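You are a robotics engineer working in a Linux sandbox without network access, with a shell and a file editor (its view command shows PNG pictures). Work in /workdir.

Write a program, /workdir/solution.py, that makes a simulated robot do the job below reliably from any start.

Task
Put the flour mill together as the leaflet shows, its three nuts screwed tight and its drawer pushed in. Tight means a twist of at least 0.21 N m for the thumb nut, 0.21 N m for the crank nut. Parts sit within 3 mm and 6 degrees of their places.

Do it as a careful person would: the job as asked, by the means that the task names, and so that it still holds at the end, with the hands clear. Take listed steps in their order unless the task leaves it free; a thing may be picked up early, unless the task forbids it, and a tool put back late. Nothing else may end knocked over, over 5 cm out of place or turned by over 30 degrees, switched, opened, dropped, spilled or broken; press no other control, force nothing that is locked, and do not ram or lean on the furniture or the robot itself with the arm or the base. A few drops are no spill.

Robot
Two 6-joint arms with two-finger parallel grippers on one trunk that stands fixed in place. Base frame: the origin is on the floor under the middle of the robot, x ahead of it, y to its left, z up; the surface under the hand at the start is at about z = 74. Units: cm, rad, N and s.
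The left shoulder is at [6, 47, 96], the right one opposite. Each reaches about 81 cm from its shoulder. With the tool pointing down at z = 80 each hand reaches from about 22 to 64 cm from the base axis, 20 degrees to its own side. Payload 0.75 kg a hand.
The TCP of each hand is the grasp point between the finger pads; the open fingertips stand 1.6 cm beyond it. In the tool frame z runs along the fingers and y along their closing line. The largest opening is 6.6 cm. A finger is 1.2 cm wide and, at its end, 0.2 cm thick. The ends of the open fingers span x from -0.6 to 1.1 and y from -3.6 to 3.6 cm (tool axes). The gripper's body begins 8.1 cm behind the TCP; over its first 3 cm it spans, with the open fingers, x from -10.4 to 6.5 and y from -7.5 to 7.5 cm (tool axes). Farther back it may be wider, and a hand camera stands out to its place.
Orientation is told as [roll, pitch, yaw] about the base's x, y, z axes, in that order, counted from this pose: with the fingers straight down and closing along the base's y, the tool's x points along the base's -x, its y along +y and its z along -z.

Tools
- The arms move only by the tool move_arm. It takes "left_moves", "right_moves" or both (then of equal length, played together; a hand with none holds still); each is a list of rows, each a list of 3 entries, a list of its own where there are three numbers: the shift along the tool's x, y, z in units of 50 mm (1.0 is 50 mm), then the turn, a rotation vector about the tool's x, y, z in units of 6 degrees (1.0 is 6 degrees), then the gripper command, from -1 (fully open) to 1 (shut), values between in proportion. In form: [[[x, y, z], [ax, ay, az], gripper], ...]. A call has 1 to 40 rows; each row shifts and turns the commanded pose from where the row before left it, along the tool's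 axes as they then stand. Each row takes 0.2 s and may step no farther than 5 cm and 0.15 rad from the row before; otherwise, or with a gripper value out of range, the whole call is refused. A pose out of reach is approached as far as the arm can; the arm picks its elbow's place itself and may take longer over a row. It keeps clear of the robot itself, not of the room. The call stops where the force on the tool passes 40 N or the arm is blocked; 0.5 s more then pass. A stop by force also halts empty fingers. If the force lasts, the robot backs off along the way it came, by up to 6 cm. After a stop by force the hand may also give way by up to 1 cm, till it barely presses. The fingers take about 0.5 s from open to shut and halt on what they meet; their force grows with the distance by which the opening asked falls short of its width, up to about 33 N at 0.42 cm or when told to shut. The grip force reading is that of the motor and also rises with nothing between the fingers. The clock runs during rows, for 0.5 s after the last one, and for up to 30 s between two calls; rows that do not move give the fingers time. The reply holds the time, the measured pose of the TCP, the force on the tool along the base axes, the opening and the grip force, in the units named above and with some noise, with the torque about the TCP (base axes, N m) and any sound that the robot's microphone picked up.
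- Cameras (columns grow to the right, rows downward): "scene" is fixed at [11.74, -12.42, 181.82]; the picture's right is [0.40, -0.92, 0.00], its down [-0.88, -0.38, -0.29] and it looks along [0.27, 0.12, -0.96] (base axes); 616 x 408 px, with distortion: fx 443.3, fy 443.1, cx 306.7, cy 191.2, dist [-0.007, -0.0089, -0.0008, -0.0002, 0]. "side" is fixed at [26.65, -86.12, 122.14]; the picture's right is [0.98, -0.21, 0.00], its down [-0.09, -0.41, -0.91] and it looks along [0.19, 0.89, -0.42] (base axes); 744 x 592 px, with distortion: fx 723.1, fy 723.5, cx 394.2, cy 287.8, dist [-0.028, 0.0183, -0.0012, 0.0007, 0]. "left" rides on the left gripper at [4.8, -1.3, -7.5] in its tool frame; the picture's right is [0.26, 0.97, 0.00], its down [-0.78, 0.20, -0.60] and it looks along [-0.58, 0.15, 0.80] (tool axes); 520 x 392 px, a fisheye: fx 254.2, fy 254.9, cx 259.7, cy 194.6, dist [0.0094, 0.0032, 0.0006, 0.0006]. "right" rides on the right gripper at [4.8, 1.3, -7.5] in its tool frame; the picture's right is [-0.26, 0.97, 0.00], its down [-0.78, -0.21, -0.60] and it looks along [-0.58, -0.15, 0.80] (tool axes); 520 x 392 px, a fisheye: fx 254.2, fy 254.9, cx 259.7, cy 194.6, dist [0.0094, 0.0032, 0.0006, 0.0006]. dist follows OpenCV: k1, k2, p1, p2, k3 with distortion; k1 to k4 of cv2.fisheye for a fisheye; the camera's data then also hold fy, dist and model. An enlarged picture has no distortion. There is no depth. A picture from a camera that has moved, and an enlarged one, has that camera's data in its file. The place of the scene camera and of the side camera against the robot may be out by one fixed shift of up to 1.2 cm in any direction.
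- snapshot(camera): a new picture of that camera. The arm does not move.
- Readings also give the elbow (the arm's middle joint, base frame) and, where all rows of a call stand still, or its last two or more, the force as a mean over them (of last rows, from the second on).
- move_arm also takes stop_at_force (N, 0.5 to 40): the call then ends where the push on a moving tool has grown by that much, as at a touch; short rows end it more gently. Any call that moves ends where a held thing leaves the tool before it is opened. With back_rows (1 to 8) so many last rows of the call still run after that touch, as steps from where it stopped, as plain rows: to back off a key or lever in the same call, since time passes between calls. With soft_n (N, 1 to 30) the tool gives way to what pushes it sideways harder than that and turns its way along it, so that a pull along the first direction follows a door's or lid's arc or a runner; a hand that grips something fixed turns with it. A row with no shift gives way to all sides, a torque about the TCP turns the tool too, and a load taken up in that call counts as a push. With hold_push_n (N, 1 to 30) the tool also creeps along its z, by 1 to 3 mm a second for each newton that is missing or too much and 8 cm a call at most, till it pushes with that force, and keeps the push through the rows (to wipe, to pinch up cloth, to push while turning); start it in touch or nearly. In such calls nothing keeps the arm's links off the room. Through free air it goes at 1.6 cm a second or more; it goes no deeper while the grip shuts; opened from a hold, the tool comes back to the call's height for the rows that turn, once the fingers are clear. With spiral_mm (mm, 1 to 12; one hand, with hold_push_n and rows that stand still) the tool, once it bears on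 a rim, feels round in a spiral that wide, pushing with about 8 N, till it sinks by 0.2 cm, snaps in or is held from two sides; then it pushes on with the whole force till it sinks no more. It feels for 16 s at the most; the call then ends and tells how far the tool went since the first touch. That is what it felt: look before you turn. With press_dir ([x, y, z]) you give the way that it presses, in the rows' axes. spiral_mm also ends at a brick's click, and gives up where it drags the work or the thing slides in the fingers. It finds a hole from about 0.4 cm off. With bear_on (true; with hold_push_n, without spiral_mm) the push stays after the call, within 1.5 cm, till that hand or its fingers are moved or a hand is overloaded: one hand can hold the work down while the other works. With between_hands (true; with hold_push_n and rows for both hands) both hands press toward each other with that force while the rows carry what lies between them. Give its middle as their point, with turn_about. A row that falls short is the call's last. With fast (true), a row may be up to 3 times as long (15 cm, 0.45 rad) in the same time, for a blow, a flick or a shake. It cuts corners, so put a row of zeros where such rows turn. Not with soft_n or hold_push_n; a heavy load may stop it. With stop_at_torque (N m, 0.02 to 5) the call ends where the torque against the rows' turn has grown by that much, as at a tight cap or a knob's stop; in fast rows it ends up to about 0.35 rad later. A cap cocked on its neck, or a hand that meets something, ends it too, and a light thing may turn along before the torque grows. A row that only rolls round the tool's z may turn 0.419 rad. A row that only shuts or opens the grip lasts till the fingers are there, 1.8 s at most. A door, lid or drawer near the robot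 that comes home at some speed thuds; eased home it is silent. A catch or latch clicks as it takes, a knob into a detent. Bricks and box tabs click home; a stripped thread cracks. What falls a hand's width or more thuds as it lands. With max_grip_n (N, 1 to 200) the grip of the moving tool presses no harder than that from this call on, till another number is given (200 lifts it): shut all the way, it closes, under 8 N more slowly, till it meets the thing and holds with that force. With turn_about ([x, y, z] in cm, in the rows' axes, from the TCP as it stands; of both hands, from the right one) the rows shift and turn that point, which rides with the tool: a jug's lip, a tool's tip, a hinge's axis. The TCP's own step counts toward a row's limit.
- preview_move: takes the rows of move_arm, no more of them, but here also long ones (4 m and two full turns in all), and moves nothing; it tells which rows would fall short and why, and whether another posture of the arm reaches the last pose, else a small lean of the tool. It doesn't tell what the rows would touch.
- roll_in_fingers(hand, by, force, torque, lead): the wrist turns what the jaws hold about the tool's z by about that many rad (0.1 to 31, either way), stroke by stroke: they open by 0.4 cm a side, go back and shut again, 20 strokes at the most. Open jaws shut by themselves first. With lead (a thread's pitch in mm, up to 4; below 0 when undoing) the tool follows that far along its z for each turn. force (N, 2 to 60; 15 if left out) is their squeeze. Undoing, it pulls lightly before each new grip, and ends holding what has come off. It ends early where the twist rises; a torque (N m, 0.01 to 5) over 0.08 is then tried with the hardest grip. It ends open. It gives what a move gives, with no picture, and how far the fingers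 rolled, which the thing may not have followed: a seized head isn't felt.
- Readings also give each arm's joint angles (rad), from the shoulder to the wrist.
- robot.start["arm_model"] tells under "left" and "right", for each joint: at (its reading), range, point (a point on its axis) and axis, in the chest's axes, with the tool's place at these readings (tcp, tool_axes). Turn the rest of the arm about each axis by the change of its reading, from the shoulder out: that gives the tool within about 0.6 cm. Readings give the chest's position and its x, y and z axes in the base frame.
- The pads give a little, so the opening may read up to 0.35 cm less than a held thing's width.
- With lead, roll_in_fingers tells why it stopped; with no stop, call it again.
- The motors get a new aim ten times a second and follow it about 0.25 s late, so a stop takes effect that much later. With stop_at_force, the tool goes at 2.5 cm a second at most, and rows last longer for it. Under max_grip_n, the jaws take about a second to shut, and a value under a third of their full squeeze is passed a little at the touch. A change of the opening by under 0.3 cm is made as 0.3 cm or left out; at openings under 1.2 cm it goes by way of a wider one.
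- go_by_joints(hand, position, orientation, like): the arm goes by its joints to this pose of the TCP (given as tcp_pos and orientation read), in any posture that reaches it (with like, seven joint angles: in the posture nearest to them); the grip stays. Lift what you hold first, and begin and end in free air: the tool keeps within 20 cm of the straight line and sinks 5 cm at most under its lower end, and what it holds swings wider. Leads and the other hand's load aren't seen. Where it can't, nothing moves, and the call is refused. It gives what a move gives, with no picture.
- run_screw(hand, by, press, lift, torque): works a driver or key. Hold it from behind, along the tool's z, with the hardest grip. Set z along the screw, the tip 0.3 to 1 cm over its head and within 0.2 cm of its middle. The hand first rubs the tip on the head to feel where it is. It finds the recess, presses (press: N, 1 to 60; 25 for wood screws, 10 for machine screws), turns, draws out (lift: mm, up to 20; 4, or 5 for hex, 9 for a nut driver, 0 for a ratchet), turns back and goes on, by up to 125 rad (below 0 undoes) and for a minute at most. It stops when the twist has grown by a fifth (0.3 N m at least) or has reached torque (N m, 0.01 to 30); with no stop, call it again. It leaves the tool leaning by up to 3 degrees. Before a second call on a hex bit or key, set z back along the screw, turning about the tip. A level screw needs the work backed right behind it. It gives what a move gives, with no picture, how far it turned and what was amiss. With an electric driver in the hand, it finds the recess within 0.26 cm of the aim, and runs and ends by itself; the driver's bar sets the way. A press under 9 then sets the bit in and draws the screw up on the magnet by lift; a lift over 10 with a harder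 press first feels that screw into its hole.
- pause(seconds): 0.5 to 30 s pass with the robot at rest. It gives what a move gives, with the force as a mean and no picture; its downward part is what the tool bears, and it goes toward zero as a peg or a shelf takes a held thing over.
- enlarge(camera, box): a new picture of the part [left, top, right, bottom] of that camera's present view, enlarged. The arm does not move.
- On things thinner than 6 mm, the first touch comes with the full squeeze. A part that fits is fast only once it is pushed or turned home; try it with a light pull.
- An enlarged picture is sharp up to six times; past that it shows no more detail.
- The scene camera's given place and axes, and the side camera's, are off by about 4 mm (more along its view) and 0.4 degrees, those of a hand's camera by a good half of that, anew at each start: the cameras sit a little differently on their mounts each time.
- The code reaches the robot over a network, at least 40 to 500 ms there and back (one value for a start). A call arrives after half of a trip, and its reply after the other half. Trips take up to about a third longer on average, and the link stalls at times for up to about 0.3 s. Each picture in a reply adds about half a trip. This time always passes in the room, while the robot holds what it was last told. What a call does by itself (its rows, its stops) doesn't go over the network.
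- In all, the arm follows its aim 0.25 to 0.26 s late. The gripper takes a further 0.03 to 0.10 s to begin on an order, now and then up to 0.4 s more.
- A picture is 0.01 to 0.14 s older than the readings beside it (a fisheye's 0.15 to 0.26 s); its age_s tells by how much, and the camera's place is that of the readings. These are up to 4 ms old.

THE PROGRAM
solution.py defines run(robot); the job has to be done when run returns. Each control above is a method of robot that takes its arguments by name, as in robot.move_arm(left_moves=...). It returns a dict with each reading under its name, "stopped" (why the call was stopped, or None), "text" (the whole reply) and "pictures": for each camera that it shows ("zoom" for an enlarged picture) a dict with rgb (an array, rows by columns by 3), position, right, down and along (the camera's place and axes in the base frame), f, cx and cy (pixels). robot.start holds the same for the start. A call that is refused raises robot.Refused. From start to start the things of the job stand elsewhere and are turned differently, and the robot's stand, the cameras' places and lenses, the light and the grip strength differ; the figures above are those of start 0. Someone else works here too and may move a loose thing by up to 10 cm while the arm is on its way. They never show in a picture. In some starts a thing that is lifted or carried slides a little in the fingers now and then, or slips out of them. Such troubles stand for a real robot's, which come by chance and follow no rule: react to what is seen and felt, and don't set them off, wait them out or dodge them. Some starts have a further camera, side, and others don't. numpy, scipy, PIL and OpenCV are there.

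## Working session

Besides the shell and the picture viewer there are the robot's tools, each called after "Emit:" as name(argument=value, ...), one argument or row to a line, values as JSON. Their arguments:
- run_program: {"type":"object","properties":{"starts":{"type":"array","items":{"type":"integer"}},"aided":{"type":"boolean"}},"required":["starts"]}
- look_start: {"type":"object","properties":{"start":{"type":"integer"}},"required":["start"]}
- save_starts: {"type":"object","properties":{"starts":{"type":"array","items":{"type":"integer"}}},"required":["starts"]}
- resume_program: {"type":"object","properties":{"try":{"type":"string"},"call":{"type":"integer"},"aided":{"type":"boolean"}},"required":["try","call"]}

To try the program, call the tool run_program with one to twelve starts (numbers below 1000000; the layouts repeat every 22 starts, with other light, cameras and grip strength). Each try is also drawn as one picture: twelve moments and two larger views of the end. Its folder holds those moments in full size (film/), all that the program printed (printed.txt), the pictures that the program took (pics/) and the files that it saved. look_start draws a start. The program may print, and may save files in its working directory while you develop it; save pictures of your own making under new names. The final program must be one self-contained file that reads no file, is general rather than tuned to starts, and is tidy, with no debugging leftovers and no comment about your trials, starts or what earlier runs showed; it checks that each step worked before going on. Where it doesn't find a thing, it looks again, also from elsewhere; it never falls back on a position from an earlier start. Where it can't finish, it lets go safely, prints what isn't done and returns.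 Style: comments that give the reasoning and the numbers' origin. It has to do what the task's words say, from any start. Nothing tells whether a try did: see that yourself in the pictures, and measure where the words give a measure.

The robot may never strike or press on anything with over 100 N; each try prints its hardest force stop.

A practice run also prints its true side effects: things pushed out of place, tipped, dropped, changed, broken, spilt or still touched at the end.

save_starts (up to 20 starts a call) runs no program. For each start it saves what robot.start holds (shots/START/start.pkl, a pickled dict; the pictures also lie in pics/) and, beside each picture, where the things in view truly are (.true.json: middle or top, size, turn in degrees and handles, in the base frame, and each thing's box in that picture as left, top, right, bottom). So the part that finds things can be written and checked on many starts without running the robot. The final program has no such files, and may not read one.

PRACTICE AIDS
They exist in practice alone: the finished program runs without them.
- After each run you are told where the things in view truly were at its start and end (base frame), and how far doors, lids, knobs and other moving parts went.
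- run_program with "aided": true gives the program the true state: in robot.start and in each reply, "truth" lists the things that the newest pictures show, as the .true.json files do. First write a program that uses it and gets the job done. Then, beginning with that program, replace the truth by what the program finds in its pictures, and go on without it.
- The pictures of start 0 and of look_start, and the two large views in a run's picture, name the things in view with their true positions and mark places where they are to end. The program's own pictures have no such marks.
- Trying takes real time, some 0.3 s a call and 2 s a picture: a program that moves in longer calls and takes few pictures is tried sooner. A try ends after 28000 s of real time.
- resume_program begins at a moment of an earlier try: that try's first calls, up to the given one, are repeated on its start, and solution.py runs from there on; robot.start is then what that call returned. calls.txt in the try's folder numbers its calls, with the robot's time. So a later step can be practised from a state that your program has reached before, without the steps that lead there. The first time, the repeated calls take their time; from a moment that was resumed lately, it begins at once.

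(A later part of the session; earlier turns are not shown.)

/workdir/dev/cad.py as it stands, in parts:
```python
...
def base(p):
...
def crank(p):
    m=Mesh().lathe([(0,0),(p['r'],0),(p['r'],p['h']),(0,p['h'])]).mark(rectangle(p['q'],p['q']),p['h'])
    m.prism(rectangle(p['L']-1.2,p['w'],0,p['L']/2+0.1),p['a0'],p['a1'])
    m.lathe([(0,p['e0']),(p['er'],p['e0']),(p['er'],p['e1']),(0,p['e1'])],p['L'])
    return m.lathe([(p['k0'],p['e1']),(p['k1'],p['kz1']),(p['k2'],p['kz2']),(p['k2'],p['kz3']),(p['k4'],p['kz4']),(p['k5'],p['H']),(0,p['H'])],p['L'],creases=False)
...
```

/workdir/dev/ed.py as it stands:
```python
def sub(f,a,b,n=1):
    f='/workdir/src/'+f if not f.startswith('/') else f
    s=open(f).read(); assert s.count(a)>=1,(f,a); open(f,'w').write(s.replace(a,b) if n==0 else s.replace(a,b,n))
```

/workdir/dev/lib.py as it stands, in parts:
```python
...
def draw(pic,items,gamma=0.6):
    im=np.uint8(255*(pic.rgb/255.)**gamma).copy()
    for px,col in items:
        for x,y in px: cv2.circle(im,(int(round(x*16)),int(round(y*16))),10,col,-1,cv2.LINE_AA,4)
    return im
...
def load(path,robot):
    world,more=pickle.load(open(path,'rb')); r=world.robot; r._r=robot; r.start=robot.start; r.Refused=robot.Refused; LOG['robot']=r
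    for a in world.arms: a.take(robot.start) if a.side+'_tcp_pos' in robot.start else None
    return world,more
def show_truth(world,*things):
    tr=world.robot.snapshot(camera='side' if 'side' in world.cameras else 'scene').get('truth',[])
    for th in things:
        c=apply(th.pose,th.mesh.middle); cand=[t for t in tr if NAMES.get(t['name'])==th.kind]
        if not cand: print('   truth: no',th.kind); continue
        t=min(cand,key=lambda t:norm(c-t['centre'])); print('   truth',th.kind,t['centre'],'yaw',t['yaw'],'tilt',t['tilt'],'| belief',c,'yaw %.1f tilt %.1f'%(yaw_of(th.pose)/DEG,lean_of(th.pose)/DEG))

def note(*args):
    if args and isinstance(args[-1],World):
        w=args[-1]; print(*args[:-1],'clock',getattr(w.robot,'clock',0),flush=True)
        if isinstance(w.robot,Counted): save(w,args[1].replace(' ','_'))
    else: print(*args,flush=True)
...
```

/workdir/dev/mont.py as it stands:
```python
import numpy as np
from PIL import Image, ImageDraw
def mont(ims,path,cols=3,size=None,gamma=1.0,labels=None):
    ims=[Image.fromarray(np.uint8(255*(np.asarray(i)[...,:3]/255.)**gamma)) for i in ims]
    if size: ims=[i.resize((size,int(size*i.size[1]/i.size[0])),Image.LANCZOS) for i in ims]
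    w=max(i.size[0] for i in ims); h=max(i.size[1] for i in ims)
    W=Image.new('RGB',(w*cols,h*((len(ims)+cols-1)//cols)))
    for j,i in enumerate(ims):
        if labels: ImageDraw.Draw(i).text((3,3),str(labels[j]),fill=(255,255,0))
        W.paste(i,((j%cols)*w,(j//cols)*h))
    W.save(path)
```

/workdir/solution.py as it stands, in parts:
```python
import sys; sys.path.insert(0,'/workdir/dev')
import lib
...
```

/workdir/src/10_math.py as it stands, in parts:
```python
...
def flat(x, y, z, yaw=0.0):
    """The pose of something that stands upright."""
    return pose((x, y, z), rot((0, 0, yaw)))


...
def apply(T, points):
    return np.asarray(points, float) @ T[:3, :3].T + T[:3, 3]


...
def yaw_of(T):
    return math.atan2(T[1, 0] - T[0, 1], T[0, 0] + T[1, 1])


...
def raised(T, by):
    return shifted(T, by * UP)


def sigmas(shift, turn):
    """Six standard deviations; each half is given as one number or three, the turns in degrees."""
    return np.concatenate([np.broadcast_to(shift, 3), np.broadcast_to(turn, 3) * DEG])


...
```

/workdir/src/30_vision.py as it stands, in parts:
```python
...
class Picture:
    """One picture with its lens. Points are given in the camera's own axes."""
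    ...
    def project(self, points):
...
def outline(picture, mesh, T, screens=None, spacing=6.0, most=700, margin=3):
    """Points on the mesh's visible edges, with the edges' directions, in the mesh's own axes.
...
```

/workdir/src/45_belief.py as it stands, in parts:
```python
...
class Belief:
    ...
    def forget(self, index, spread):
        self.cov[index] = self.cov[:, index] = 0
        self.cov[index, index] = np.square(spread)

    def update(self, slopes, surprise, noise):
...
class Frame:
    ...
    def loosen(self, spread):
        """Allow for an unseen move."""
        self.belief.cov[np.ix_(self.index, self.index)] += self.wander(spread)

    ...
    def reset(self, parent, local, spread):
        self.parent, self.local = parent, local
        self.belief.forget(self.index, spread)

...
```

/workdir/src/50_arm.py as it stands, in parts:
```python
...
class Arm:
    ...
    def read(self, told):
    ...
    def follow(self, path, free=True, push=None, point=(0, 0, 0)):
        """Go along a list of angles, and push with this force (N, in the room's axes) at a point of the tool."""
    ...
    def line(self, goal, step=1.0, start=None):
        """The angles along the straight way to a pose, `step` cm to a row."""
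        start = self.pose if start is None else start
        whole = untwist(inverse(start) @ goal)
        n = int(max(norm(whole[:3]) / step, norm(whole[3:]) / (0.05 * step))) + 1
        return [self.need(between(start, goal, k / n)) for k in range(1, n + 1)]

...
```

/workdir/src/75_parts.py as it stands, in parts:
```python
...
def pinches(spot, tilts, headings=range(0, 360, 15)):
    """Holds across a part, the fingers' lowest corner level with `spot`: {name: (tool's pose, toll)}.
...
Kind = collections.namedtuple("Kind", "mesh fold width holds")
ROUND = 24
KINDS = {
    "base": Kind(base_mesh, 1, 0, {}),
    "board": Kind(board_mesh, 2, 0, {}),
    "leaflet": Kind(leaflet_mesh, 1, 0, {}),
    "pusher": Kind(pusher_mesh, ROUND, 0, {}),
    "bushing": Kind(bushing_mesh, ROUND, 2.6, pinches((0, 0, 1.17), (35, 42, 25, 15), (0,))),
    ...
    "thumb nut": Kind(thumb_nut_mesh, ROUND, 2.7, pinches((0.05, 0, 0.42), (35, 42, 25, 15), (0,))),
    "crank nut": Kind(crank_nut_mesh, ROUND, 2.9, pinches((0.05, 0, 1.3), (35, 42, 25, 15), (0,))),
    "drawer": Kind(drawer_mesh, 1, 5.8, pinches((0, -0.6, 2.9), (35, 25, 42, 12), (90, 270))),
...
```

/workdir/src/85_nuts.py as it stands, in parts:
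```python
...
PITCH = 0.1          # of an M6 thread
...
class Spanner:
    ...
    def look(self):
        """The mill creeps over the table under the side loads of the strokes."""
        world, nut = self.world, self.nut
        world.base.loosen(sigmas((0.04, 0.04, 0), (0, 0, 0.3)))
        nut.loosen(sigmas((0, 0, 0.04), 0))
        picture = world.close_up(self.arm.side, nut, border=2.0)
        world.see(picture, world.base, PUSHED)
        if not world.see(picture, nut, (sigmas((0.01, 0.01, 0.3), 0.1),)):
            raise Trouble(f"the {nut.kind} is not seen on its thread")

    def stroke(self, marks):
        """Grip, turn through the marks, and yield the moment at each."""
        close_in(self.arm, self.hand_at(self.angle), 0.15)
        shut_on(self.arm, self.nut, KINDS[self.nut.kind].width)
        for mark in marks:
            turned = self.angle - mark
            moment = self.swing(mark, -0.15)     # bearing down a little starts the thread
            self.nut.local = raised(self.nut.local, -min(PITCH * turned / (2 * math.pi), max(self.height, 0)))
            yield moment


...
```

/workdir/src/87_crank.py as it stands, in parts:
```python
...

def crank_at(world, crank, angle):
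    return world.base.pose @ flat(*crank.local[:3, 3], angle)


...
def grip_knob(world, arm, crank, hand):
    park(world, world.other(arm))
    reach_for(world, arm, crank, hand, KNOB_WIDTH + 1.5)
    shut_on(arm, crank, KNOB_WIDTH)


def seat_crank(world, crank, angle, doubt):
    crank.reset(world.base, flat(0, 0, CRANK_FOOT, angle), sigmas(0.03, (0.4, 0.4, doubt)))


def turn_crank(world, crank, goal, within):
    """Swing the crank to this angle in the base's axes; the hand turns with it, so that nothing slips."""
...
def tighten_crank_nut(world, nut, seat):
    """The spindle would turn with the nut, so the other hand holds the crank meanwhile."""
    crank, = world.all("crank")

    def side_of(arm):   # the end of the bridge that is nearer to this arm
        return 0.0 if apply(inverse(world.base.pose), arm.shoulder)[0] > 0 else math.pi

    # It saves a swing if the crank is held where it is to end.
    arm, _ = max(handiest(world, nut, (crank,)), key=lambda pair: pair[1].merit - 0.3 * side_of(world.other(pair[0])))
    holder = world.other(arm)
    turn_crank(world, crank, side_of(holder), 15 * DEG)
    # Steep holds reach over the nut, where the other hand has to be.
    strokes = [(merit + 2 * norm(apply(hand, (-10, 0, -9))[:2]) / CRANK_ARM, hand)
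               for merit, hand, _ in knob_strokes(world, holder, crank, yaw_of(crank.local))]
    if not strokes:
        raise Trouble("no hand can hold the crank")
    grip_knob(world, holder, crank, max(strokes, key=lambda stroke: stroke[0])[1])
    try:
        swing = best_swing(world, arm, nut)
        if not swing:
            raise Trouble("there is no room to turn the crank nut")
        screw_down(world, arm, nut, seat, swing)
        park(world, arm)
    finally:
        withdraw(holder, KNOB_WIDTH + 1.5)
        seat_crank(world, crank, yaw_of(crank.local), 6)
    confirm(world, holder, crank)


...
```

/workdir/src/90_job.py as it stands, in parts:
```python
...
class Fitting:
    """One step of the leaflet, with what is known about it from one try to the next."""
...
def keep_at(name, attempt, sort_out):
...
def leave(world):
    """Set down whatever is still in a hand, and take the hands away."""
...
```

```bash
cd /workdir; cat src/90_job.py; cat dev/lib.py
```

```text
# ---------------------------------------------------------------------------
# The job
# ---------------------------------------------------------------------------

# The leaflet's steps. seat: the part's foot in the base's axes, from the heights of what lies under it;
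# gates: how far above that it meets the tip of a stud, a shoulder or a hole; low: where the hand lets go.
Step = collections.namedtuple("Step", "name kind seat gates low", defaults=(0.0,))
STEPS = [
    Step("lower bushing", "bushing", (0, 0, 5.75), [1.05]),
    Step("spindle", "spindle", (0, 0, 5.85), [1.8]),
    Step("cone burr", "burr", (0, 0, 8.2), [13.15, 2.45]),
    Step("burr housing", "housing", (0, 0, PLATE_TOP), [12.2]),
    Step("first spacer", "spacer", (STUD_X, 0, 7.56), [11.44]),
    Step("second spacer", "spacer", (-STUD_X, 0, 7.56), [11.44]),
    Step("hopper", "hopper", (0, 0, 10.72), [10.6, 0.68]),
    Step("bridge", "bridge", (0, 0, 16.36), [5.0, 2.64]),
    Step("upper bushing", "bushing", (0, 0, 16.31), [5.04, 1.05]),
    Step("first thumb nut", "thumb nut", (-STUD_X, 0, 17.36), [1.64], 0.65),
    Step("second thumb nut", "thumb nut", (STUD_X, 0, 17.36), [1.64], 0.65),
    Step("crank", "crank", (0, 0, CRANK_FOOT), [2.9, 1.77]),
    Step("crank nut", "crank nut", (0, 0, 20.25), [1.1], 0.65),
    Step("drawer", "drawer", (0, -2.16, 1.2), [9.5], 4.2),
]
TRIES = 6


class Fitting:
    """One step of the leaflet, with what is known about it from one try to the next."""

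    def __init__(self, world, step):
        self.world, self.step = world, step
        self.thing = self.way = None
        self.on = False
        self.axes = pose(R=rot((math.pi / 2, 0, 0))) if step.kind == "drawer" else np.eye(4)
        self.fold = 4 if step.kind == "crank" else KINDS[step.kind].fold

    @property
    def seat(self):
        world, yaw = self.world, 0.0
        if self.step.kind == "spindle":  # its square is set so that either hand can bring the crank straight on
            left, right = (apply(inverse(world.base.pose), arm.shoulder) for arm in world.arms)
            yaw = np.angle(sum(np.exp(4j * math.atan2(y, x)) for x, y, _ in (left, right))) / 4
        elif self.step.kind in ("burr", "crank"):
            yaw = yaw_of(world.all("spindle")[0].local)
        return flat(*self.step.seat, yaw)

    @property
    def course(self):
        """The pose at which the hand lets go, and the shift from there to where the way begins."""
        frame, step = self.world.base.pose @ self.seat, self.step
        out = (frame @ self.axes)[:3, 2]
        return shifted(frame, step.low * out), (step.gates[0] + 2.5 - step.low) * out

    def choose(self):
        """Of two like parts, the one that is easier to bring; the one on this stud's side is preferred."""
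        world = self.world
        loose = [thing for thing in world.all(self.step.kind) if thing.parent is None]
        if len(loose) == 1:
            return loose[0]
        there = both(world, loose[0], *self.course)

        def worth(thing):
            plan = best_plan(both(world, thing, thing.pose), there)
            aside = apply(inverse(world.base.pose), thing.pose[:3, 3])[0]
            return (plan.ease if plan else -20) + 0.01 * self.step.seat[0] * aside
        return max(loose, key=worth)

    def way_for(self, arm, turn):
        # The drawer has 0.4 cm of room above it; it is carried in at half of that.
        return Way(self.world, arm, raised(spun(self.seat, turn), 0.2 * (self.step.kind == "drawer")), self.axes)

    def take_up(self):
        """Get the part into a hand, and onto its way."""
        world, thing, gate = self.world, self.thing, self.step.gates[0]
        if thing.parent is world.base:    # it is stuck on its way
            here = both(world, thing, thing.pose, 0 * UP)
            plan = best_plan(here, here)
            if not plan:
                raise Trouble(f"no hand can get at the {thing.kind}")
            take(world, thing, plan, 0 * UP)
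            now = yaw_of(inverse(world.base.pose @ self.seat) @ thing.pose)
            self.way = self.way_for(plan.arm, now - wrap(now, 2 * math.pi / self.fold))
            return
        if thing.parent is not None and not self.way.is_open(self.step.low, gate + 2.5):
            put_down(world, thing.parent, free_places(world, thing)[0])    # it has slid, and needs a new hold
        if thing.parent is None:
            self.way = self.way_for(*fetch(world, thing, *self.course, self.fold))
        self.way.approach(gate)
        if not self.way.is_open(self.step.low, gate + 1.0):
            raise Trouble(f"the {thing.kind} has slid in the fingers")

    def put_on(self):
        world, thing, step = self.world, self.thing, self.step
        self.take_up()
        way = self.way
        pass_gates(way, step.gates)
        if "nut" in step.kind:   # it stops where its thread takes
            way.sink(step.low - 0.1, 0.5, 3.0)
        else:
            work_down(way, step.low + 0.25, 1.5, 6.0)
            way.go(step.low - 0.1, push=2.0 * (step.low == 0))
        note('   seat', way.offset[:3], way.offset[3:] / DEG)
        if not let_go(world, way.arm, world.base):
            thing.known = False
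            raise Trouble(f"the {thing.kind} is not seen in its place")
        self.check()

    def check(self):
        """The part is to sit within 3 mm and 6 degrees; once seen there, it is known to rest on its seat."""
        thing, step = self.thing, self.step
        x, y, height = apply(inverse(self.seat @ self.axes), thing.local[:3, 3])
        note('   check', step.name, round(x, 2), round(y, 2), round(height, 2), round(lean_of(thing.local) / DEG, 1), round(yaw_of(thing.local) / DEG))
        if math.hypot(x, y) > 0.5 or lean_of(thing.local) > 8 * DEG or height > step.low + (0.5 if step.low else 0.25):
            raise Trouble(f"the {thing.kind} is not home")
        place = apply(self.seat @ self.axes, (0, 0, height if step.low else 0))
        thing.reset(self.world.base, flat(*place, yaw_of(thing.local)), sigmas((0.03, 0.03, 0.03), (0.25, 0.25, 2)))
        self.on = True

    def secure(self):
        world, thing, kind = self.world, self.thing, self.step.kind
        if kind == "thumb nut":
            arm, swing = handiest(world, thing)[0]
            park(world, world.other(arm))
            screw_down(world, arm, thing, self.seat, swing)
        elif kind == "crank nut":
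            tighten_crank_nut(world, thing, self.seat)
        elif kind == "drawer":
            push_drawer(world, thing, self.seat)
        if "nut" in kind:
            thing.local = self.seat
        if kind not in ("spindle", "crank"):     # these two go on turning
            world.absorb(thing)

    def sort_out(self):
        """After a mishap: get the hands free of the work, and learn where the part is now."""
        world, thing, way = self.world, self.thing, self.way
        for arm in world.arms:
            if arm.held and holds_still(world, arm):
                if way and way.arm is arm and norm(way.offset[:2]) < 1.5 and way.height < self.step.gates[0] + 1.0:
                    way.aside = np.zeros(3)
                    way.go(self.step.gates[0] + 1.5)
                continue
            if arm.held:
                arm.held.hang_on(None)
                arm.held.known, arm.held = False, None
            get_clear(world, arm)
        if thing and not thing.known and way and not self.on:
            self.seek_on_way()

    def seek_on_way(self):
        """A part that left the fingers over its place has slid down to its seat, or to one of its gates."""
        world, thing, way = self.world, self.thing, self.way
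        for name in (way.arm.side, "side", "scene"):
            for height in [self.step.low] + self.step.gates if name in world.cameras else []:
                thing.reset(world.base, way.seat @ self.axes @ pose(height * UP) @ inverse(self.axes), SLID[0])
                if world.look(name, thing, SLID[1:]) and thing.support > 0.45:
                    thing.known = True
                    return
        thing.hang_on(None)

    def attempt(self):
        find_all(self.world)
        if not self.thing or self.thing.parent is None:
            self.thing = self.choose()
        if not self.on and self.thing.parent is self.world.base:
            with contextlib.suppress(Trouble):
                self.check()
        if not self.on:
            self.put_on()
        self.secure()


def holds_still(world, arm):
    """Whatever keeps the fingers apart is still between them, however it has slid."""
    arm.grip(0)
    if arm.gap < 0.15:
        return False
    world.look(arm.side, arm.held, [(2.5 ** 2) * slip for slip in map(arm.held.wander, slips(arm))], 2.0)
    return True


def get_clear(world, arm):
    """Open an empty hand, and draw it back from whatever it is near."""
    if arm.opening == 0:
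        arm.grip(arm.gap + 1.5)
    if Space(world, arm).hand_room(arm.pose, arm.q, arm.gap) < 1.0:
        arm.follow(arm.line(raised(backed(arm.pose, 3.0), 0.5), 0.6), free=False)


def keep_at(name, attempt, sort_out):
    for left in range(TRIES - 1, -1, -1):
        try:
            if left < TRIES - 1:
                sort_out()
            return attempt()
        except Trouble as trouble:
            if not left:
                raise
            print(f"{name}: {trouble}; trying again")


def prepare(world):
    """Fold the arms away, out of the cameras' view, and learn how the hands' cameras sit."""
    for arm in world.arms:
        arm.rest()
        high = raised(arm.pose, max(0.0, 107 - arm.pose[2, 3]))
        arm.follow(arm.line(high, 2.5) + joint_line(arm.need(high), arm.need(rest_pose(arm))))
        world.set_camera(arm)


def leave(world):
    """Set down whatever is still in a hand, and take the hands away."""
    for arm in world.arms:
        with contextlib.suppress(Trouble, IndexError):
            if arm.held:
                put_down(world, arm, free_places(world, arm.held)[0])
        with contextlib.suppress(Trouble):
            if not arm.held:
                get_clear(world, arm)
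                park(world, arm)


def run(robot):
    world, to_do = World(robot), list(STEPS)

    def all_clear():
        for arm in world.arms:
            get_clear(world, arm)
        find_all(world)

    try:
        prepare(world)
        keep_at("base", lambda: (find_all(world), place_base(world)), all_clear)
        while to_do:
            note('#####', to_do[0].name, world)
            fitting = Fitting(world, to_do[0])
            keep_at(to_do[0].name, fitting.attempt, fitting.sort_out)
            to_do.pop(0)
        keep_at("crank", lambda: turn_crank(world, world.all("crank")[0], 0.0, 2.5 * DEG), all_clear)
        print("The mill is put together.")
    except Trouble as trouble:
        print(f"Stopped: {trouble}. Not done: {', '.join(step.name for step in to_do) or 'aligning the crank'}.")
    leave(world)
"""Development: loads src/*.py into one namespace, with logging hooks."""
import glob, os, pickle, sys, time, json
for _f in sorted(glob.glob('/workdir/src/*.py')): exec(compile(open(_f).read(),_f,'exec'))
np.set_printoptions(precision=2,suppress=True,linewidth=200)
cv2.setNumThreads(1)
NAMES={'flour mill base':'base','bushing':'bushing','spindle':'spindle','cone burr':'burr','burr housing':'housing','hopper':'hopper','spacer':'spacer','bridge bar':'bridge','crank':'crank','thumb nut':'thumb nut','crank nut':'crank nut','flour drawer':'drawer','mill parts board':'board'}
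def true_pose(t):
    T=flat(t['centre'][0],t['centre'][1],t['foot_top_z'][0],t['yaw']*DEG)
    return T@pose((-4.89,0,0)) if t['name']=='crank' else T
def draw(pic,items,gamma=0.6):
    im=np.uint8(255*(pic.rgb/255.)**gamma).copy()
    for px,col in items:
        for x,y in px: cv2.circle(im,(int(round(x*16)),int(round(y*16))),10,col,-1,cv2.LINE_AA,4)
    return im
class Counted:
    """Counts calls, keeps the newest truth."""
    def __init__(s,robot,n=0): s._r=robot; s.n=n; s.start=robot.start; s.Refused=robot.Refused; s.truth={}; s.clock=0
    def __getattr__(s,name):
        if name.startswith('_'): raise AttributeError(name)
        f=getattr(s._r,name)
        def call(**kw):
            s.n+=1; r=f(**kw); s.clock=r.get('clock',s.clock)
            if 'truth' in r: s.last_truth=r['truth']
            return r
        return call
    def __getstate__(s): return dict(n=s.n,start=None,truth={},clock=s.clock)
LOG=dict(fits=[],pic=None,n=0,robot=None,items=[],text=[])
_fit=fit
def flush():
    if LOG['pic'] is not None and LOG['items']:
        os.makedirs('ov',exist_ok=True); im=draw(LOG['pic'],LOG['items'])
        for k,t in enumerate(LOG['text']): cv2.putText(im,t,(3,12+13*k),0,0.42,(255,0,255),1,cv2.LINE_AA)
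        cv2.imwrite('ov/%04d.jpg'%LOG['n'],im[...,::-1])
    LOG['items']=[]; LOG['text']=[]
def prior_key(name): return LOG['n'],name
def fit(picture,mesh,T,prior,screens):
    t0=time.process_time(); m=_fit(picture,mesh,T,prior,screens)
    if LOG['robot'] is None: return m
    if picture is not LOG['pic']: flush(); LOG['pic']=picture; LOG['n']=LOG['robot'].n
    name=getattr(mesh,'name','fingers')
    if m is None: return m
    T1=T@twist(m.twist); p,d=outline(picture,mesh,T1,screens,5)
    if LOG.get('last')==prior_key(name) and LOG['items'] and m.support<LOG['sup']+0.04 and norm(T[:3,3]-LOG['T'][:3,3])<0.01: return m
    LOG['T']=T
    LOG['items'].append((picture.project(apply(T1,p)),(0,255,0) if m.support>0.3 else (255,0,0)))
    LOG['text'].append('%d %s sup %.2f odd %.1f'%(LOG['n'],name,m.support,m.oddness))
    print('   fit %d %-9s %s f%4d sup %.2f odd %.1f n %4d d'%(LOG['n'],name,picture.camera.name[:2],picture.f,m.support,m.oddness,m.count),np.r_[m.twist[:3]*10,m.twist[3:]/DEG].round(1),'%.2fs'%(time.process_time()-t0))
    LOG['last']=prior_key(name); LOG['sup']=m.support
    if m.support>0.25:
        os.makedirs('fits',exist_ok=True)
        if picture.camera.arm: pickle.dump(dict(name=name,T=T1,prior=prior,screens=None if screens is None else screens.astype(np.float32),pic={k:getattr(picture,k) for k in ('f','fy','centre','model','dist','told')},png=cv2.imencode('.jpg',picture.rgb,[1,97])[1]),open('fits/%04d_%s.pkl'%(LOG['n'],name.replace(' ','')),'wb'))
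    return m
def save(world,tag,**more):
    flush(); os.makedirs('state',exist_ok=True); n=world.robot.n
    pickle.dump((world,more),open('state/%04d_%s.pkl'%(n,tag),'wb')); print('== saved',n,tag,'clock',world.robot.clock)
def load(path,robot):
    world,more=pickle.load(open(path,'rb')); r=world.robot; r._r=robot; r.start=robot.start; r.Refused=robot.Refused; LOG['robot']=r
    for a in world.arms: a.take(robot.start) if a.side+'_tcp_pos' in robot.start else None
    return world,more
def show_truth(world,*things):
    tr=world.robot.snapshot(camera='side' if 'side' in world.cameras else 'scene').get('truth',[])
    for th in things:
        c=apply(th.pose,th.mesh.middle); cand=[t for t in tr if NAMES.get(t['name'])==th.kind]
        if not cand: print('   truth: no',th.kind); continue
        t=min(cand,key=lambda t:norm(c-t['centre'])); print('   truth',th.kind,t['centre'],'yaw',t['yaw'],'tilt',t['tilt'],'| belief',c,'yaw %.1f tilt %.1f'%(yaw_of(th.pose)/DEG,lean_of(th.pose)/DEG))

def note(*args):
    if args and isinstance(args[-1],World):
        w=args[-1]; print(*args[:-1],'clock',getattr(w.robot,'clock',0),flush=True)
        if isinstance(w.robot,Counted): save(w,args[1].replace(' ','_'))
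    else: print(*args,flush=True)
_add=World.add
def _named(self,kind,mesh):
    mesh.name=kind; return _add(self,kind,mesh)
World.add=_named
_joined=Mesh.joined
def _j(self,other,T):
    m=_joined(self,other,T); m.name='mill'; return m
Mesh.joined=_j
NAMES['flour mill leaflet']='leaflet'
def truth_find(w,truth=None):
    """Stand-in for find_all."""
    if w.things and all(t.known for t in w.things): return
    if truth is None:
        park(w,*[a for a in w.arms if not a.held])
        truth=w.robot.snapshot(camera='scene')['truth']
    truth=[t for t in truth if t['name'] in NAMES]
    if not w.things:
        if isinstance(w.robot,Counted): truth+=[t for t in w.robot.start['truth'] if t['name'] in NAMES and t['name'] not in [u['name'] for u in truth]]
        for t in truth: w.add(NAMES[t['name']],KINDS[NAMES[t['name']]].mesh())
        w.base=w.all('base')[0]
        if not w.all('leaflet'):
            b=[t for t in truth if NAMES[t['name']]=='base'][0]; w.add('leaflet',leaflet_mesh())
            truth.append(dict(name='flour mill leaflet',centre=[b['centre'][0]+18.5,b['centre'][1]-19,0],foot_top_z=[74,0],yaw=-90,tilt=0))
    for th in w.things:
        if th.known: continue
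        c=[t for t in truth if NAMES[t['name']]==th.kind and not any(o.known and norm(o.pose[:3,3]-true_pose(t)[:3,3])<1 for o in w.all(th.kind)) and t['foot_top_z'][0]<77]
        if not c or c[0]['tilt']>10: raise Trouble('truth: %s is lost %s'%(th.kind,c))
        th.reset(None,true_pose(c[0]),sigmas((.3,.3,.01),(.05,.05,1.5))); th.known=True
    if w.table is None: w.table=ConvexHull(np.concatenate([apply(t.pose,t.cloud)[:,:2] for t in w.things if t.kind!='leaflet']+[[(w.base.pose[0,3]+dx,w.base.pose[1,3]-60) for dx in (-15,10)]]))
if 'find_all' not in globals(): find_all=truth_find
```

```bash
cd /workdir; cat dev/ed.py; cat solution.py; cat > /tmp/e1.py <<'EOF'
import sys; sys.path.insert(0,'/workdir/dev')
from ed import sub
sub('src/75_parts.py','''    "crank nut": Kind(crank_nut_mesh, ROUND, 2.9, pinches((0.05, 0, 1.3), (35, 42, 25, 15), (0,))),''','''    "crank nut": Kind(crank_nut_mesh, 8, 2.9, pinches((0, 0, 1.3), (35, 42, 25, 15), (22.5,))),''')
sub('src/90_job.py','[2.9, 1.77]','[3.05, 1.77]')
sub('src/90_job.py','(0, 0, 20.25), [1.1], 0.65','(0, 0, 20.25), [1.1], 0.7')
sub('src/90_job.py','''self.fold = 4 if step.kind == "crank" else KINDS[step.kind].fold''','''self.fold = {"crank": 4, "crank nut": ROUND}.get(step.kind, KINDS[step.kind].fold)''')
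sub('src/90_job.py','''        thing.reset(self.world.base, flat(*place, yaw_of(thing.local)), sigmas((0.03, 0.03, 0.03), (0.25, 0.25, 2)))
''','''        thing.reset(self.world.base, flat(*place, yaw_of(thing.local)), sigmas(0.03, (0.25, 0.25, 2)))
        if step.kind == "crank":
            seat_crank(self.world, thing, yaw_of(thing.local), 2)
''')
sub('src/87_crank.py','''    crank.reset(world.base, flat(0, 0, CRANK_FOOT, angle), sigmas(0.03, (0.4, 0.4, doubt)))''','''    """Till its nut is tight, the crank droops by up to 4 degrees on the square."""
    crank.reset(world.base, flat(0, 0, CRANK_FOOT, angle), sigmas(0.05, (1.0, 3.0, doubt)))''')
sub('src/87_crank.py','''    return world.base.pose @ flat(*crank.local[:3, 3], angle)''','''    return world.base.pose @ flat(0, 0, CRANK_FOOT, angle)''')
sub('src/87_crank.py','''    grip_knob(world, holder, crank, max(strokes, key=lambda stroke: stroke[0])[1])
    try:
''','''    hand = max(strokes, key=lambda stroke: stroke[0])[1]
    grip_knob(world, holder, crank, hand)
    try:
        holder.follow(holder.line(crank_at(world, yaw_of(crank.local)) @ hand, 0.3), free=False)   # held level
        seat_crank(world, crank, yaw_of(crank.local), 2)
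''')
s=open('src/87_crank.py').read().replace('crank_at(world, crank, ','crank_at(world, '); open('src/87_crank.py','w').write(s)
sub('src/85_nuts.py','''        nut.loosen(sigmas((0, 0, 0.04), 0))
''','''        nut.loosen(sigmas((0, 0, 0.04), 0))
        world.belief.forget(nut.index[5:], [10 * DEG])
''')
sub('src/85_nuts.py','''            self.nut.local = raised(self.nut.local, -min(PITCH * turned / (2 * math.pi), max(self.height, 0)))
''','''            sunk = min(PITCH * turned / (2 * math.pi), max(self.height, 0))
            self.nut.local = flat(*self.nut.local[:3, 3] - sunk * UP, mark)
''')
EOF
python3 /tmp/e1.py; grep -n "crank_at" src/*.py; ls runs/043_start0/state
```

```text
def sub(f,a,b,n=1):
    f='/workdir/src/'+f if not f.startswith('/') else f
    s=open(f).read(); assert s.count(a)>=1,(f,a); open(f,'w').write(s.replace(a,b) if n==0 else s.replace(a,b,n))
import sys; sys.path.insert(0,'/workdir/dev')
import lib
from lib import *
def run(robot):
    w,more=load(glob.glob('/workdir/runs/042_start0/state/*crank.pkl')[0],robot)
    b=w.base
    for step in STEPS[11:]:
        note('#####',step.name,w)
        f=Fitting(w,step); lib.TRIES=2; keep_at(step.name,f.attempt,f.sort_out); show_truth(w,f.thing,b)
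    note('#####','end',w)
    turn_crank(w,w.all('crank')[0],0.0,2.5*DEG); leave(w)
src/87_crank.py:12:def crank_at(world, crank, angle):
src/87_crank.py:21:        start = crank_at(world, crank, now) @ hand
src/87_crank.py:26:            T = crank_at(world, crank, angle) @ hand
src/87_crank.py:58:        arm.follow([arm.need(crank_at(world, crank, angle) @ hand) for angle in angles[1:]], free=False)
0778_crank.pkl
0839_crank_nut.pklTraceback (most recent call last):
  File "/tmp/e1.py", line 3, in <module>
    sub('src/75_parts.py','''    "crank nut": Kind(crank_nut_mesh, ROUND, 2.9, pinches((0.05, 0, 1.3), (35, 42, 25, 15), (0,))),''','''    "crank nut": Kind(crank_nut_mesh, 8, 2.9, pinches((0, 0, 1.3), (35, 42, 25, 15), (22.5,))),''')
    ~~~^^^^^^^^^^^^^^^^^^^^^^^^^^^^^^^^^^^^^^^^^^^^^^^^^^^^^^^^^^^^^^^^^^^^^^^^^^^^^^^^^^^^^^^^^^^^^^^^^^^^^^^^^^^^^^^^^^^^^^^^^^^^^^^^^^^^^^^^^^^^^^^^^^^^^^^^^^^^^^^^^^^^^^^^^^^^^^^^^^^^^^^^^^^^^^^^^^^^^^^^^^^^^^^^^^^^^^^^^^^^^^^^^^^
  File "/workdir/dev/ed.py", line 3, in sub
    s=open(f).read(); assert s.count(a)>=1,(f,a); open(f,'w').write(s.replace(a,b) if n==0 else s.replace(a,b,n))
      ~~~~^^^
FileNotFoundError: [Errno 2] No such file or directory: '/workdir/src/src/75_parts.py'
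```

```bash
cd /workdir; sed -i "s#sub('src/#sub('#g; s#pinches((0, 0, 1.3), (35, 42, 25, 15), (22.5,))#pinches((0.05, 0.02, 1.3), (35, 42, 25, 15), (22.5,))#" /tmp/e1.py; python3 /tmp/e1.py; grep -n "crank_at" src/*.py
cat > solution.py <<'EOF'
import sys; sys.path.insert(0,'/workdir/dev')
import lib
from lib import *
def run(robot):
    w,more=load(glob.glob('/workdir/runs/043_start0/state/*crank_nut.pkl')[0],robot)
    b=w.base
    c=w.all('crank')[0]; seat_crank(w,c,yaw_of(c.local),2)
    for step in STEPS[12:]:
        note('#####',step.name,w)
        f=Fitting(w,step); lib.TRIES=2; keep_at(step.name,f.attempt,f.sort_out); show_truth(w,f.thing,b)
    note('#####','end',w)
    turn_crank(w,w.all('crank')[0],0.0,2.5*DEG); leave(w)
EOF
```

```text
src/87_crank.py:12:def crank_at(world, angle):
src/87_crank.py:21:        start = crank_at(world, now) @ hand
src/87_crank.py:26:            T = crank_at(world, angle) @ hand
src/87_crank.py:59:        arm.follow([arm.need(crank_at(world, angle) @ hand) for angle in angles[1:]], free=False)
src/87_crank.py:85:        holder.follow(holder.line(crank_at(world, yaw_of(crank.local)) @ hand, 0.3), free=False)   # held level
```

Emit:
resume_program(
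  try="043_start0",
  call=839,
  aided=true,
)

```text
start 0: the program crashed; ended at 1231 s after 70 calls; force stops 0; side effects: none; picture: runs/044_start0/film.png
truly, at the start (base frame, cm): flour mill base middle [46.5, -2.0, 83.5], turned -92.0 degrees; flour drawer middle [38.0, -36.5, 76.2], turned 87.0 degrees; bushing middle [46.3, 39.1, 76.9], turned -93.0 degrees; bushing middle [46.0, 33.1, 76.9], turned -93.0 degrees; spindle middle [52.5, 22.8, 82.1], turned -93.0 degrees; cone burr middle [45.1, 25.7, 77.6], turned -93.0 degrees; burr housing middle [29.4, -10.7, 76.3], turned -30.0 degrees; hopper middle [39.7, -24.7, 76.6], turned -153.0 degrees; spacer middle [53.8, 38.8, 80.4], turned -93.0 degrees; spacer middle [53.5, 32.8, 80.4], turned -93.0 degrees; bridge bar middle [38.5, 33.5, 77.2], turned -93.0 degrees; crank middle [48.8, -26.3, 76.9], turned 87.0 degrees; thumb nut middle [34.8, 11.6, 74.7], turned 65.0 degrees; thumb nut middle [30.4, 1.7, 74.7], turned -32.0 degrees; crank nut middle [38.4, 21.5, 77.3], turned 87.0 degrees; mill parts board middle [45.9, 30.1, 76.0], turned -93.0 degrees
truly, at the end (base frame, cm): flour mill base middle [47.2, -2.8, 83.5], turned -90.0 degrees; flour drawer middle [38.0, -36.5, 76.2], turned 87.0 degrees; bushing middle [47.2, -2.9, 91.4], turned 149.0 degrees; spindle middle [47.2, -2.9, 87.7], turned -5.0 degrees; cone burr middle [47.1, -2.8, 83.8], turned -5.0 degrees; burr housing middle [47.2, -2.9, 83.1], turned 90.0 degrees; hopper middle [47.3, -2.9, 87.3], turned -91.0 degrees; spacer middle [47.2, 2.8, 86.0], turned 178.0 degrees; spacer middle [47.2, -8.4, 86.0], turned -176.0 degrees; bridge bar middle [47.2, -2.8, 90.9], turned 90.0 degrees; crank middle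 [46.8, -7.9, 95.1], turned -95.0 degrees; thumb nut middle [47.2, 2.8, 92.1], turned -78.0 degrees; thumb nut middle [47.2, -8.4, 92.1], turned -5.0 degrees; crank nut middle [47.2, -3.0, 96.3], turned 144.0 degrees; pusher middle [36.1, -63.8, 79.6], turned -90.0 degrees; pusher middle [44.1, -63.8, 79.6], turned -90.0 degrees
] 0.04s
      over [-0.01 -0.03  1.66] [-0.1  -0.11  0.32]
      over [0.03 0.02 1.48] [-0.06 -0.34  0.23]
      sink 1.48 -> 1.18 push 0 [-0.01  0.01  1.21] [-0.06 -0.34  0.33] [9.3, -11.2, -0.1]
      sink 1.21 -> 0.91 push 0 [-0.03  0.04  1.  ] [ 0.   -0.38  0.36] [9.1, -11.0, 1.9]
      sink 1.00 -> 0.70 push 0 [-0.    0.08  0.94] [ 0.13 -0.57  0.39] [7.6, -8.3, 1.2]
      sink 0.94 -> 0.65 push 2 [-0.05 -0.01  0.62] [-0.19  0.05 -0.12] [-6.9, 8.3, 1.3]
   seat [-0.05 -0.01  0.62] [-0.19  0.05 -0.12]
   fit 872 crank nut le f1053 sup 0.71 odd 0.7 n  210 d [-0.3 -0.2  0.4 -0.  -1.1 -0. ] 0.10s
   check crank nut -0.06 -0.04 0.66 1.1 15
   crank left 180 281
   fit 876 mill      le f 254 sup 0.45 odd 1.1 n  302 d [ 0.9 -0.4 -0.3 -0.1 -0.  -0. ] 0.27s
   fit 877 crank     le f 683 sup 0.59 odd 1.9 n  341 d [-0.2 -0.5  0.4  0.7  3.9  0.7] 0.20s
   fit 880 crank     le f 709 sup 0.54 odd 1.3 n  286 d [-0.3  0.5  0.1 -0.   0.1  0. ] 0.19s
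   fit 889 crank     le f 740 sup 0.60 odd 2.6 n  311 d [ 0.1  0.7  0.9 -0.1  3.7 -6. ] 0.16s
   crank right -85 0
   fit 895 mill      ri f 254 sup 0.48 odd 1.9 n  478 d [ 1.5 -0.3 -1.3 -0.1  0.  -0.1] 0.26s
   fit 896 crank     ri f 723 sup 0.60 odd 1.6 n  299 d [ 0.4 -0.1  0.9  0.2  0.  -0. ] 0.14s
   fit 899 crank     ri f 757 sup 0.54 odd 1.6 n  262 d [ 0.5  0.   0.4  0.1  0.  -0. ] 0.14s
   fit 907 crank     ri f 800 sup 0.36 odd 3.7 n  307 d [-1.  -3.3 -0.5 -0.7  4.  -3.1] 0.17s
   fit 907 crank     ri f 800 sup 0.43 odd 11.9 n  328 d [ -0.1 -18.8   2.3  -0.6   5.3   6.1] 0.16s
crank nut: the crank is not where it was; trying again
Traceback (most recent call last):
  File "solution.py", line 10, in run
    f=Fitting(w,step); lib.TRIES=2; keep_at(step.name,f.attempt,f.sort_out); show_truth(w,f.thing,b)
                                    ~~~~~~~^^^^^^^^^^^^^^^^^^^^^^^^^^^^^^^^
  File "/workdir/src/90_job.py", line 197, in keep_at
    return attempt()
  File "/workdir/src/90_job.py", line 164, in attempt
    find_all(self.world)
    ~~~~~~~~^^^^^^^^^^^^
  File "/workdir/dev/lib.py", line 98, in truth_find
    if not c or c[0]['tilt']>10: raise Trouble('truth: %s is lost %s'%(th.kind,c))
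                                 ^^^^^^^^^^^^^^^^^^^^^^^^^^^^^^^^^^^^^^^^^^^^^^^^^
lib.Trouble: truth: crank is lost []
```

```bash
cd /workdir; python3 dev/ovm.py 044_start0 889 895 896 899 907 2>&1 | tail -2; cat dev/ovm.py; sed -n 55,75p runs/044_start0/calls.txt | cut -c1-260
```

```text
import sys,glob; sys.path.insert(0,'/workdir/dev')
from mont import *
run=sys.argv[1]; ids=sys.argv[2:]
fs=sorted(glob.glob(f'/workdir/runs/{run}/ov/*.jpg'))
num=lambda f:int(f[-8:-4])
if len(ids)==1 and '-' in ids[0]:
    a,b=map(int,ids[0].split('-')); fs=[f for f in fs if a<=num(f)<=b]
else: fs=[min(fs,key=lambda f:abs(num(f)-int(i))) for i in ids]
cols=2 if len(fs)<=4 else 3 if len(fs)<=9 else 4 if len(fs)<=16 else 5
def sq(f):
    im=Image.open(f); s=(1400//cols)/max(im.size); return im.resize((int(im.size[0]*s),int(im.size[1]*s)),Image.LANCZOS)
mont([sq(f) for f in fs[:25]],'/workdir/pics/m.png',cols)
55 66.3 s move_arm
56 70.6 s move_arm
57 71.7 s pause
58 71.7 s snapshot
59 72.1 s enlarge
60 73.6 s move_arm
61 74.7 s pause
62 74.7 s snapshot
63 76.1 s move_arm
64 77.0 s move_arm
65 78.2 s move_arm
66 79.7 s move_arm
67 80.8 s pause
68 80.8 s snapshot
69 87.7 s move_arm
70 88.8 s pause
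71 88.8 s snapshot
72 89.1 s snapshot
73 90.6 s move_arm
74 91.5 s move_arm
75 92.6 s pause
```

View /workdir/pics/m.png

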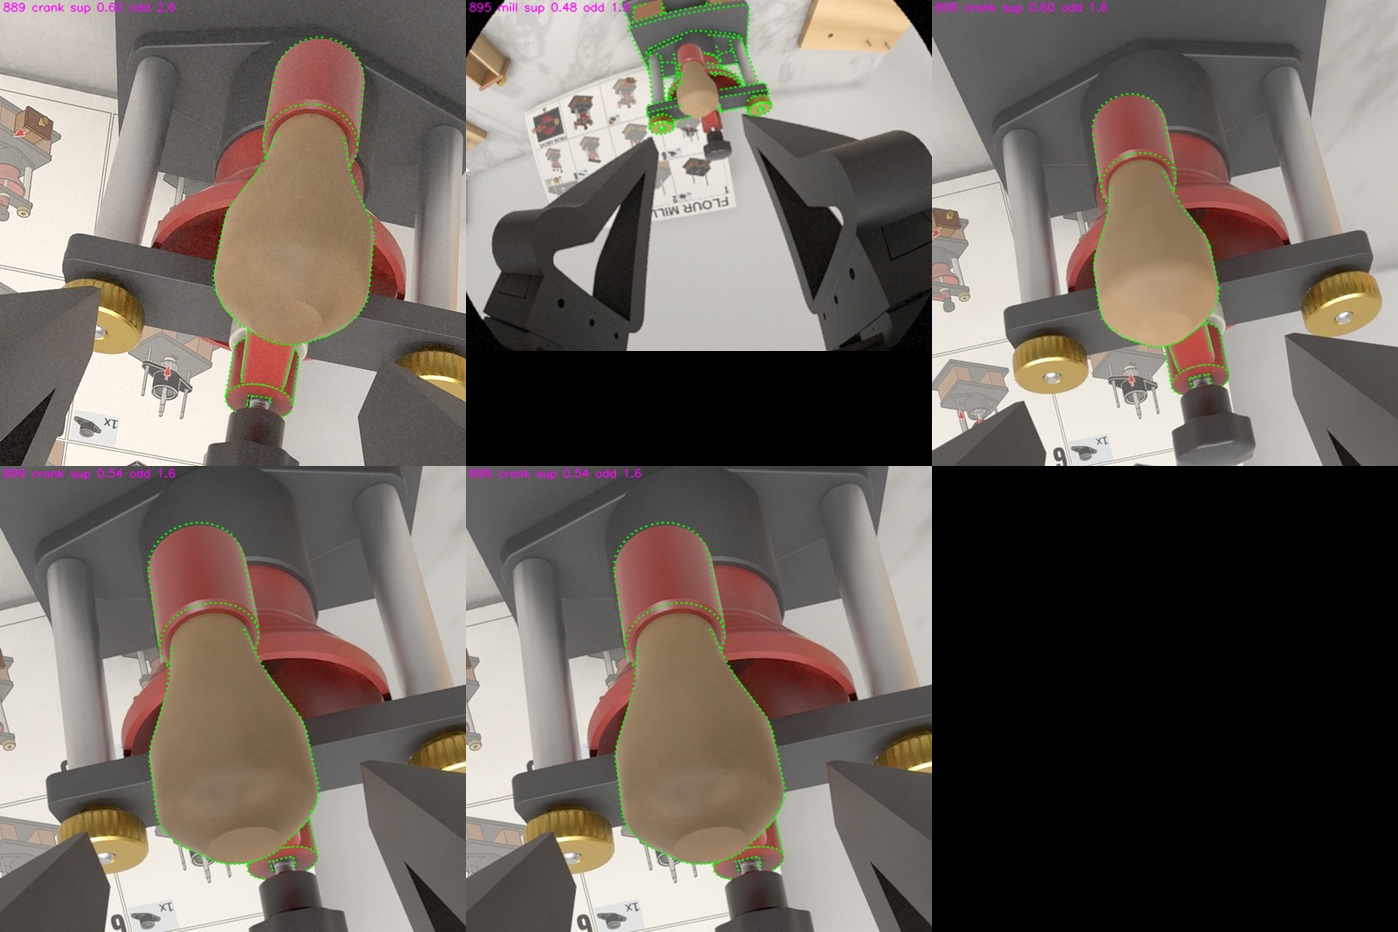

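```bash
cd /workdir; cat > dev/showfit.py <<'EOF'
import sys; sys.path.insert(0,'/workdir/dev')
from lib import *
from mont import *
ims=[]
for f in sys.argv[1:]:
    d=pickle.load(open(f,'rb')); p=Picture.__new__(Picture); p.__dict__.update(d['pic']); p.rgb=cv2.imdecode(d['png'],1); p.height,p.width=p.rgb.shape[:2]
    m=KINDS[d['name']].mesh(); pts,_=outline(p,m,d['T'],d['screens'],5)
    ims.append(Image.fromarray(draw(p,[(p.project(apply(d['T'],pts)),(0,255,0))])))
mont(ims,'/workdir/pics/m.png',2)
EOF
python3 dev/showfit.py runs/044_start0/fits/0907_crank.pkl runs/044_start0/fits/0889_crank.pkl
```

```text
(no output)
```

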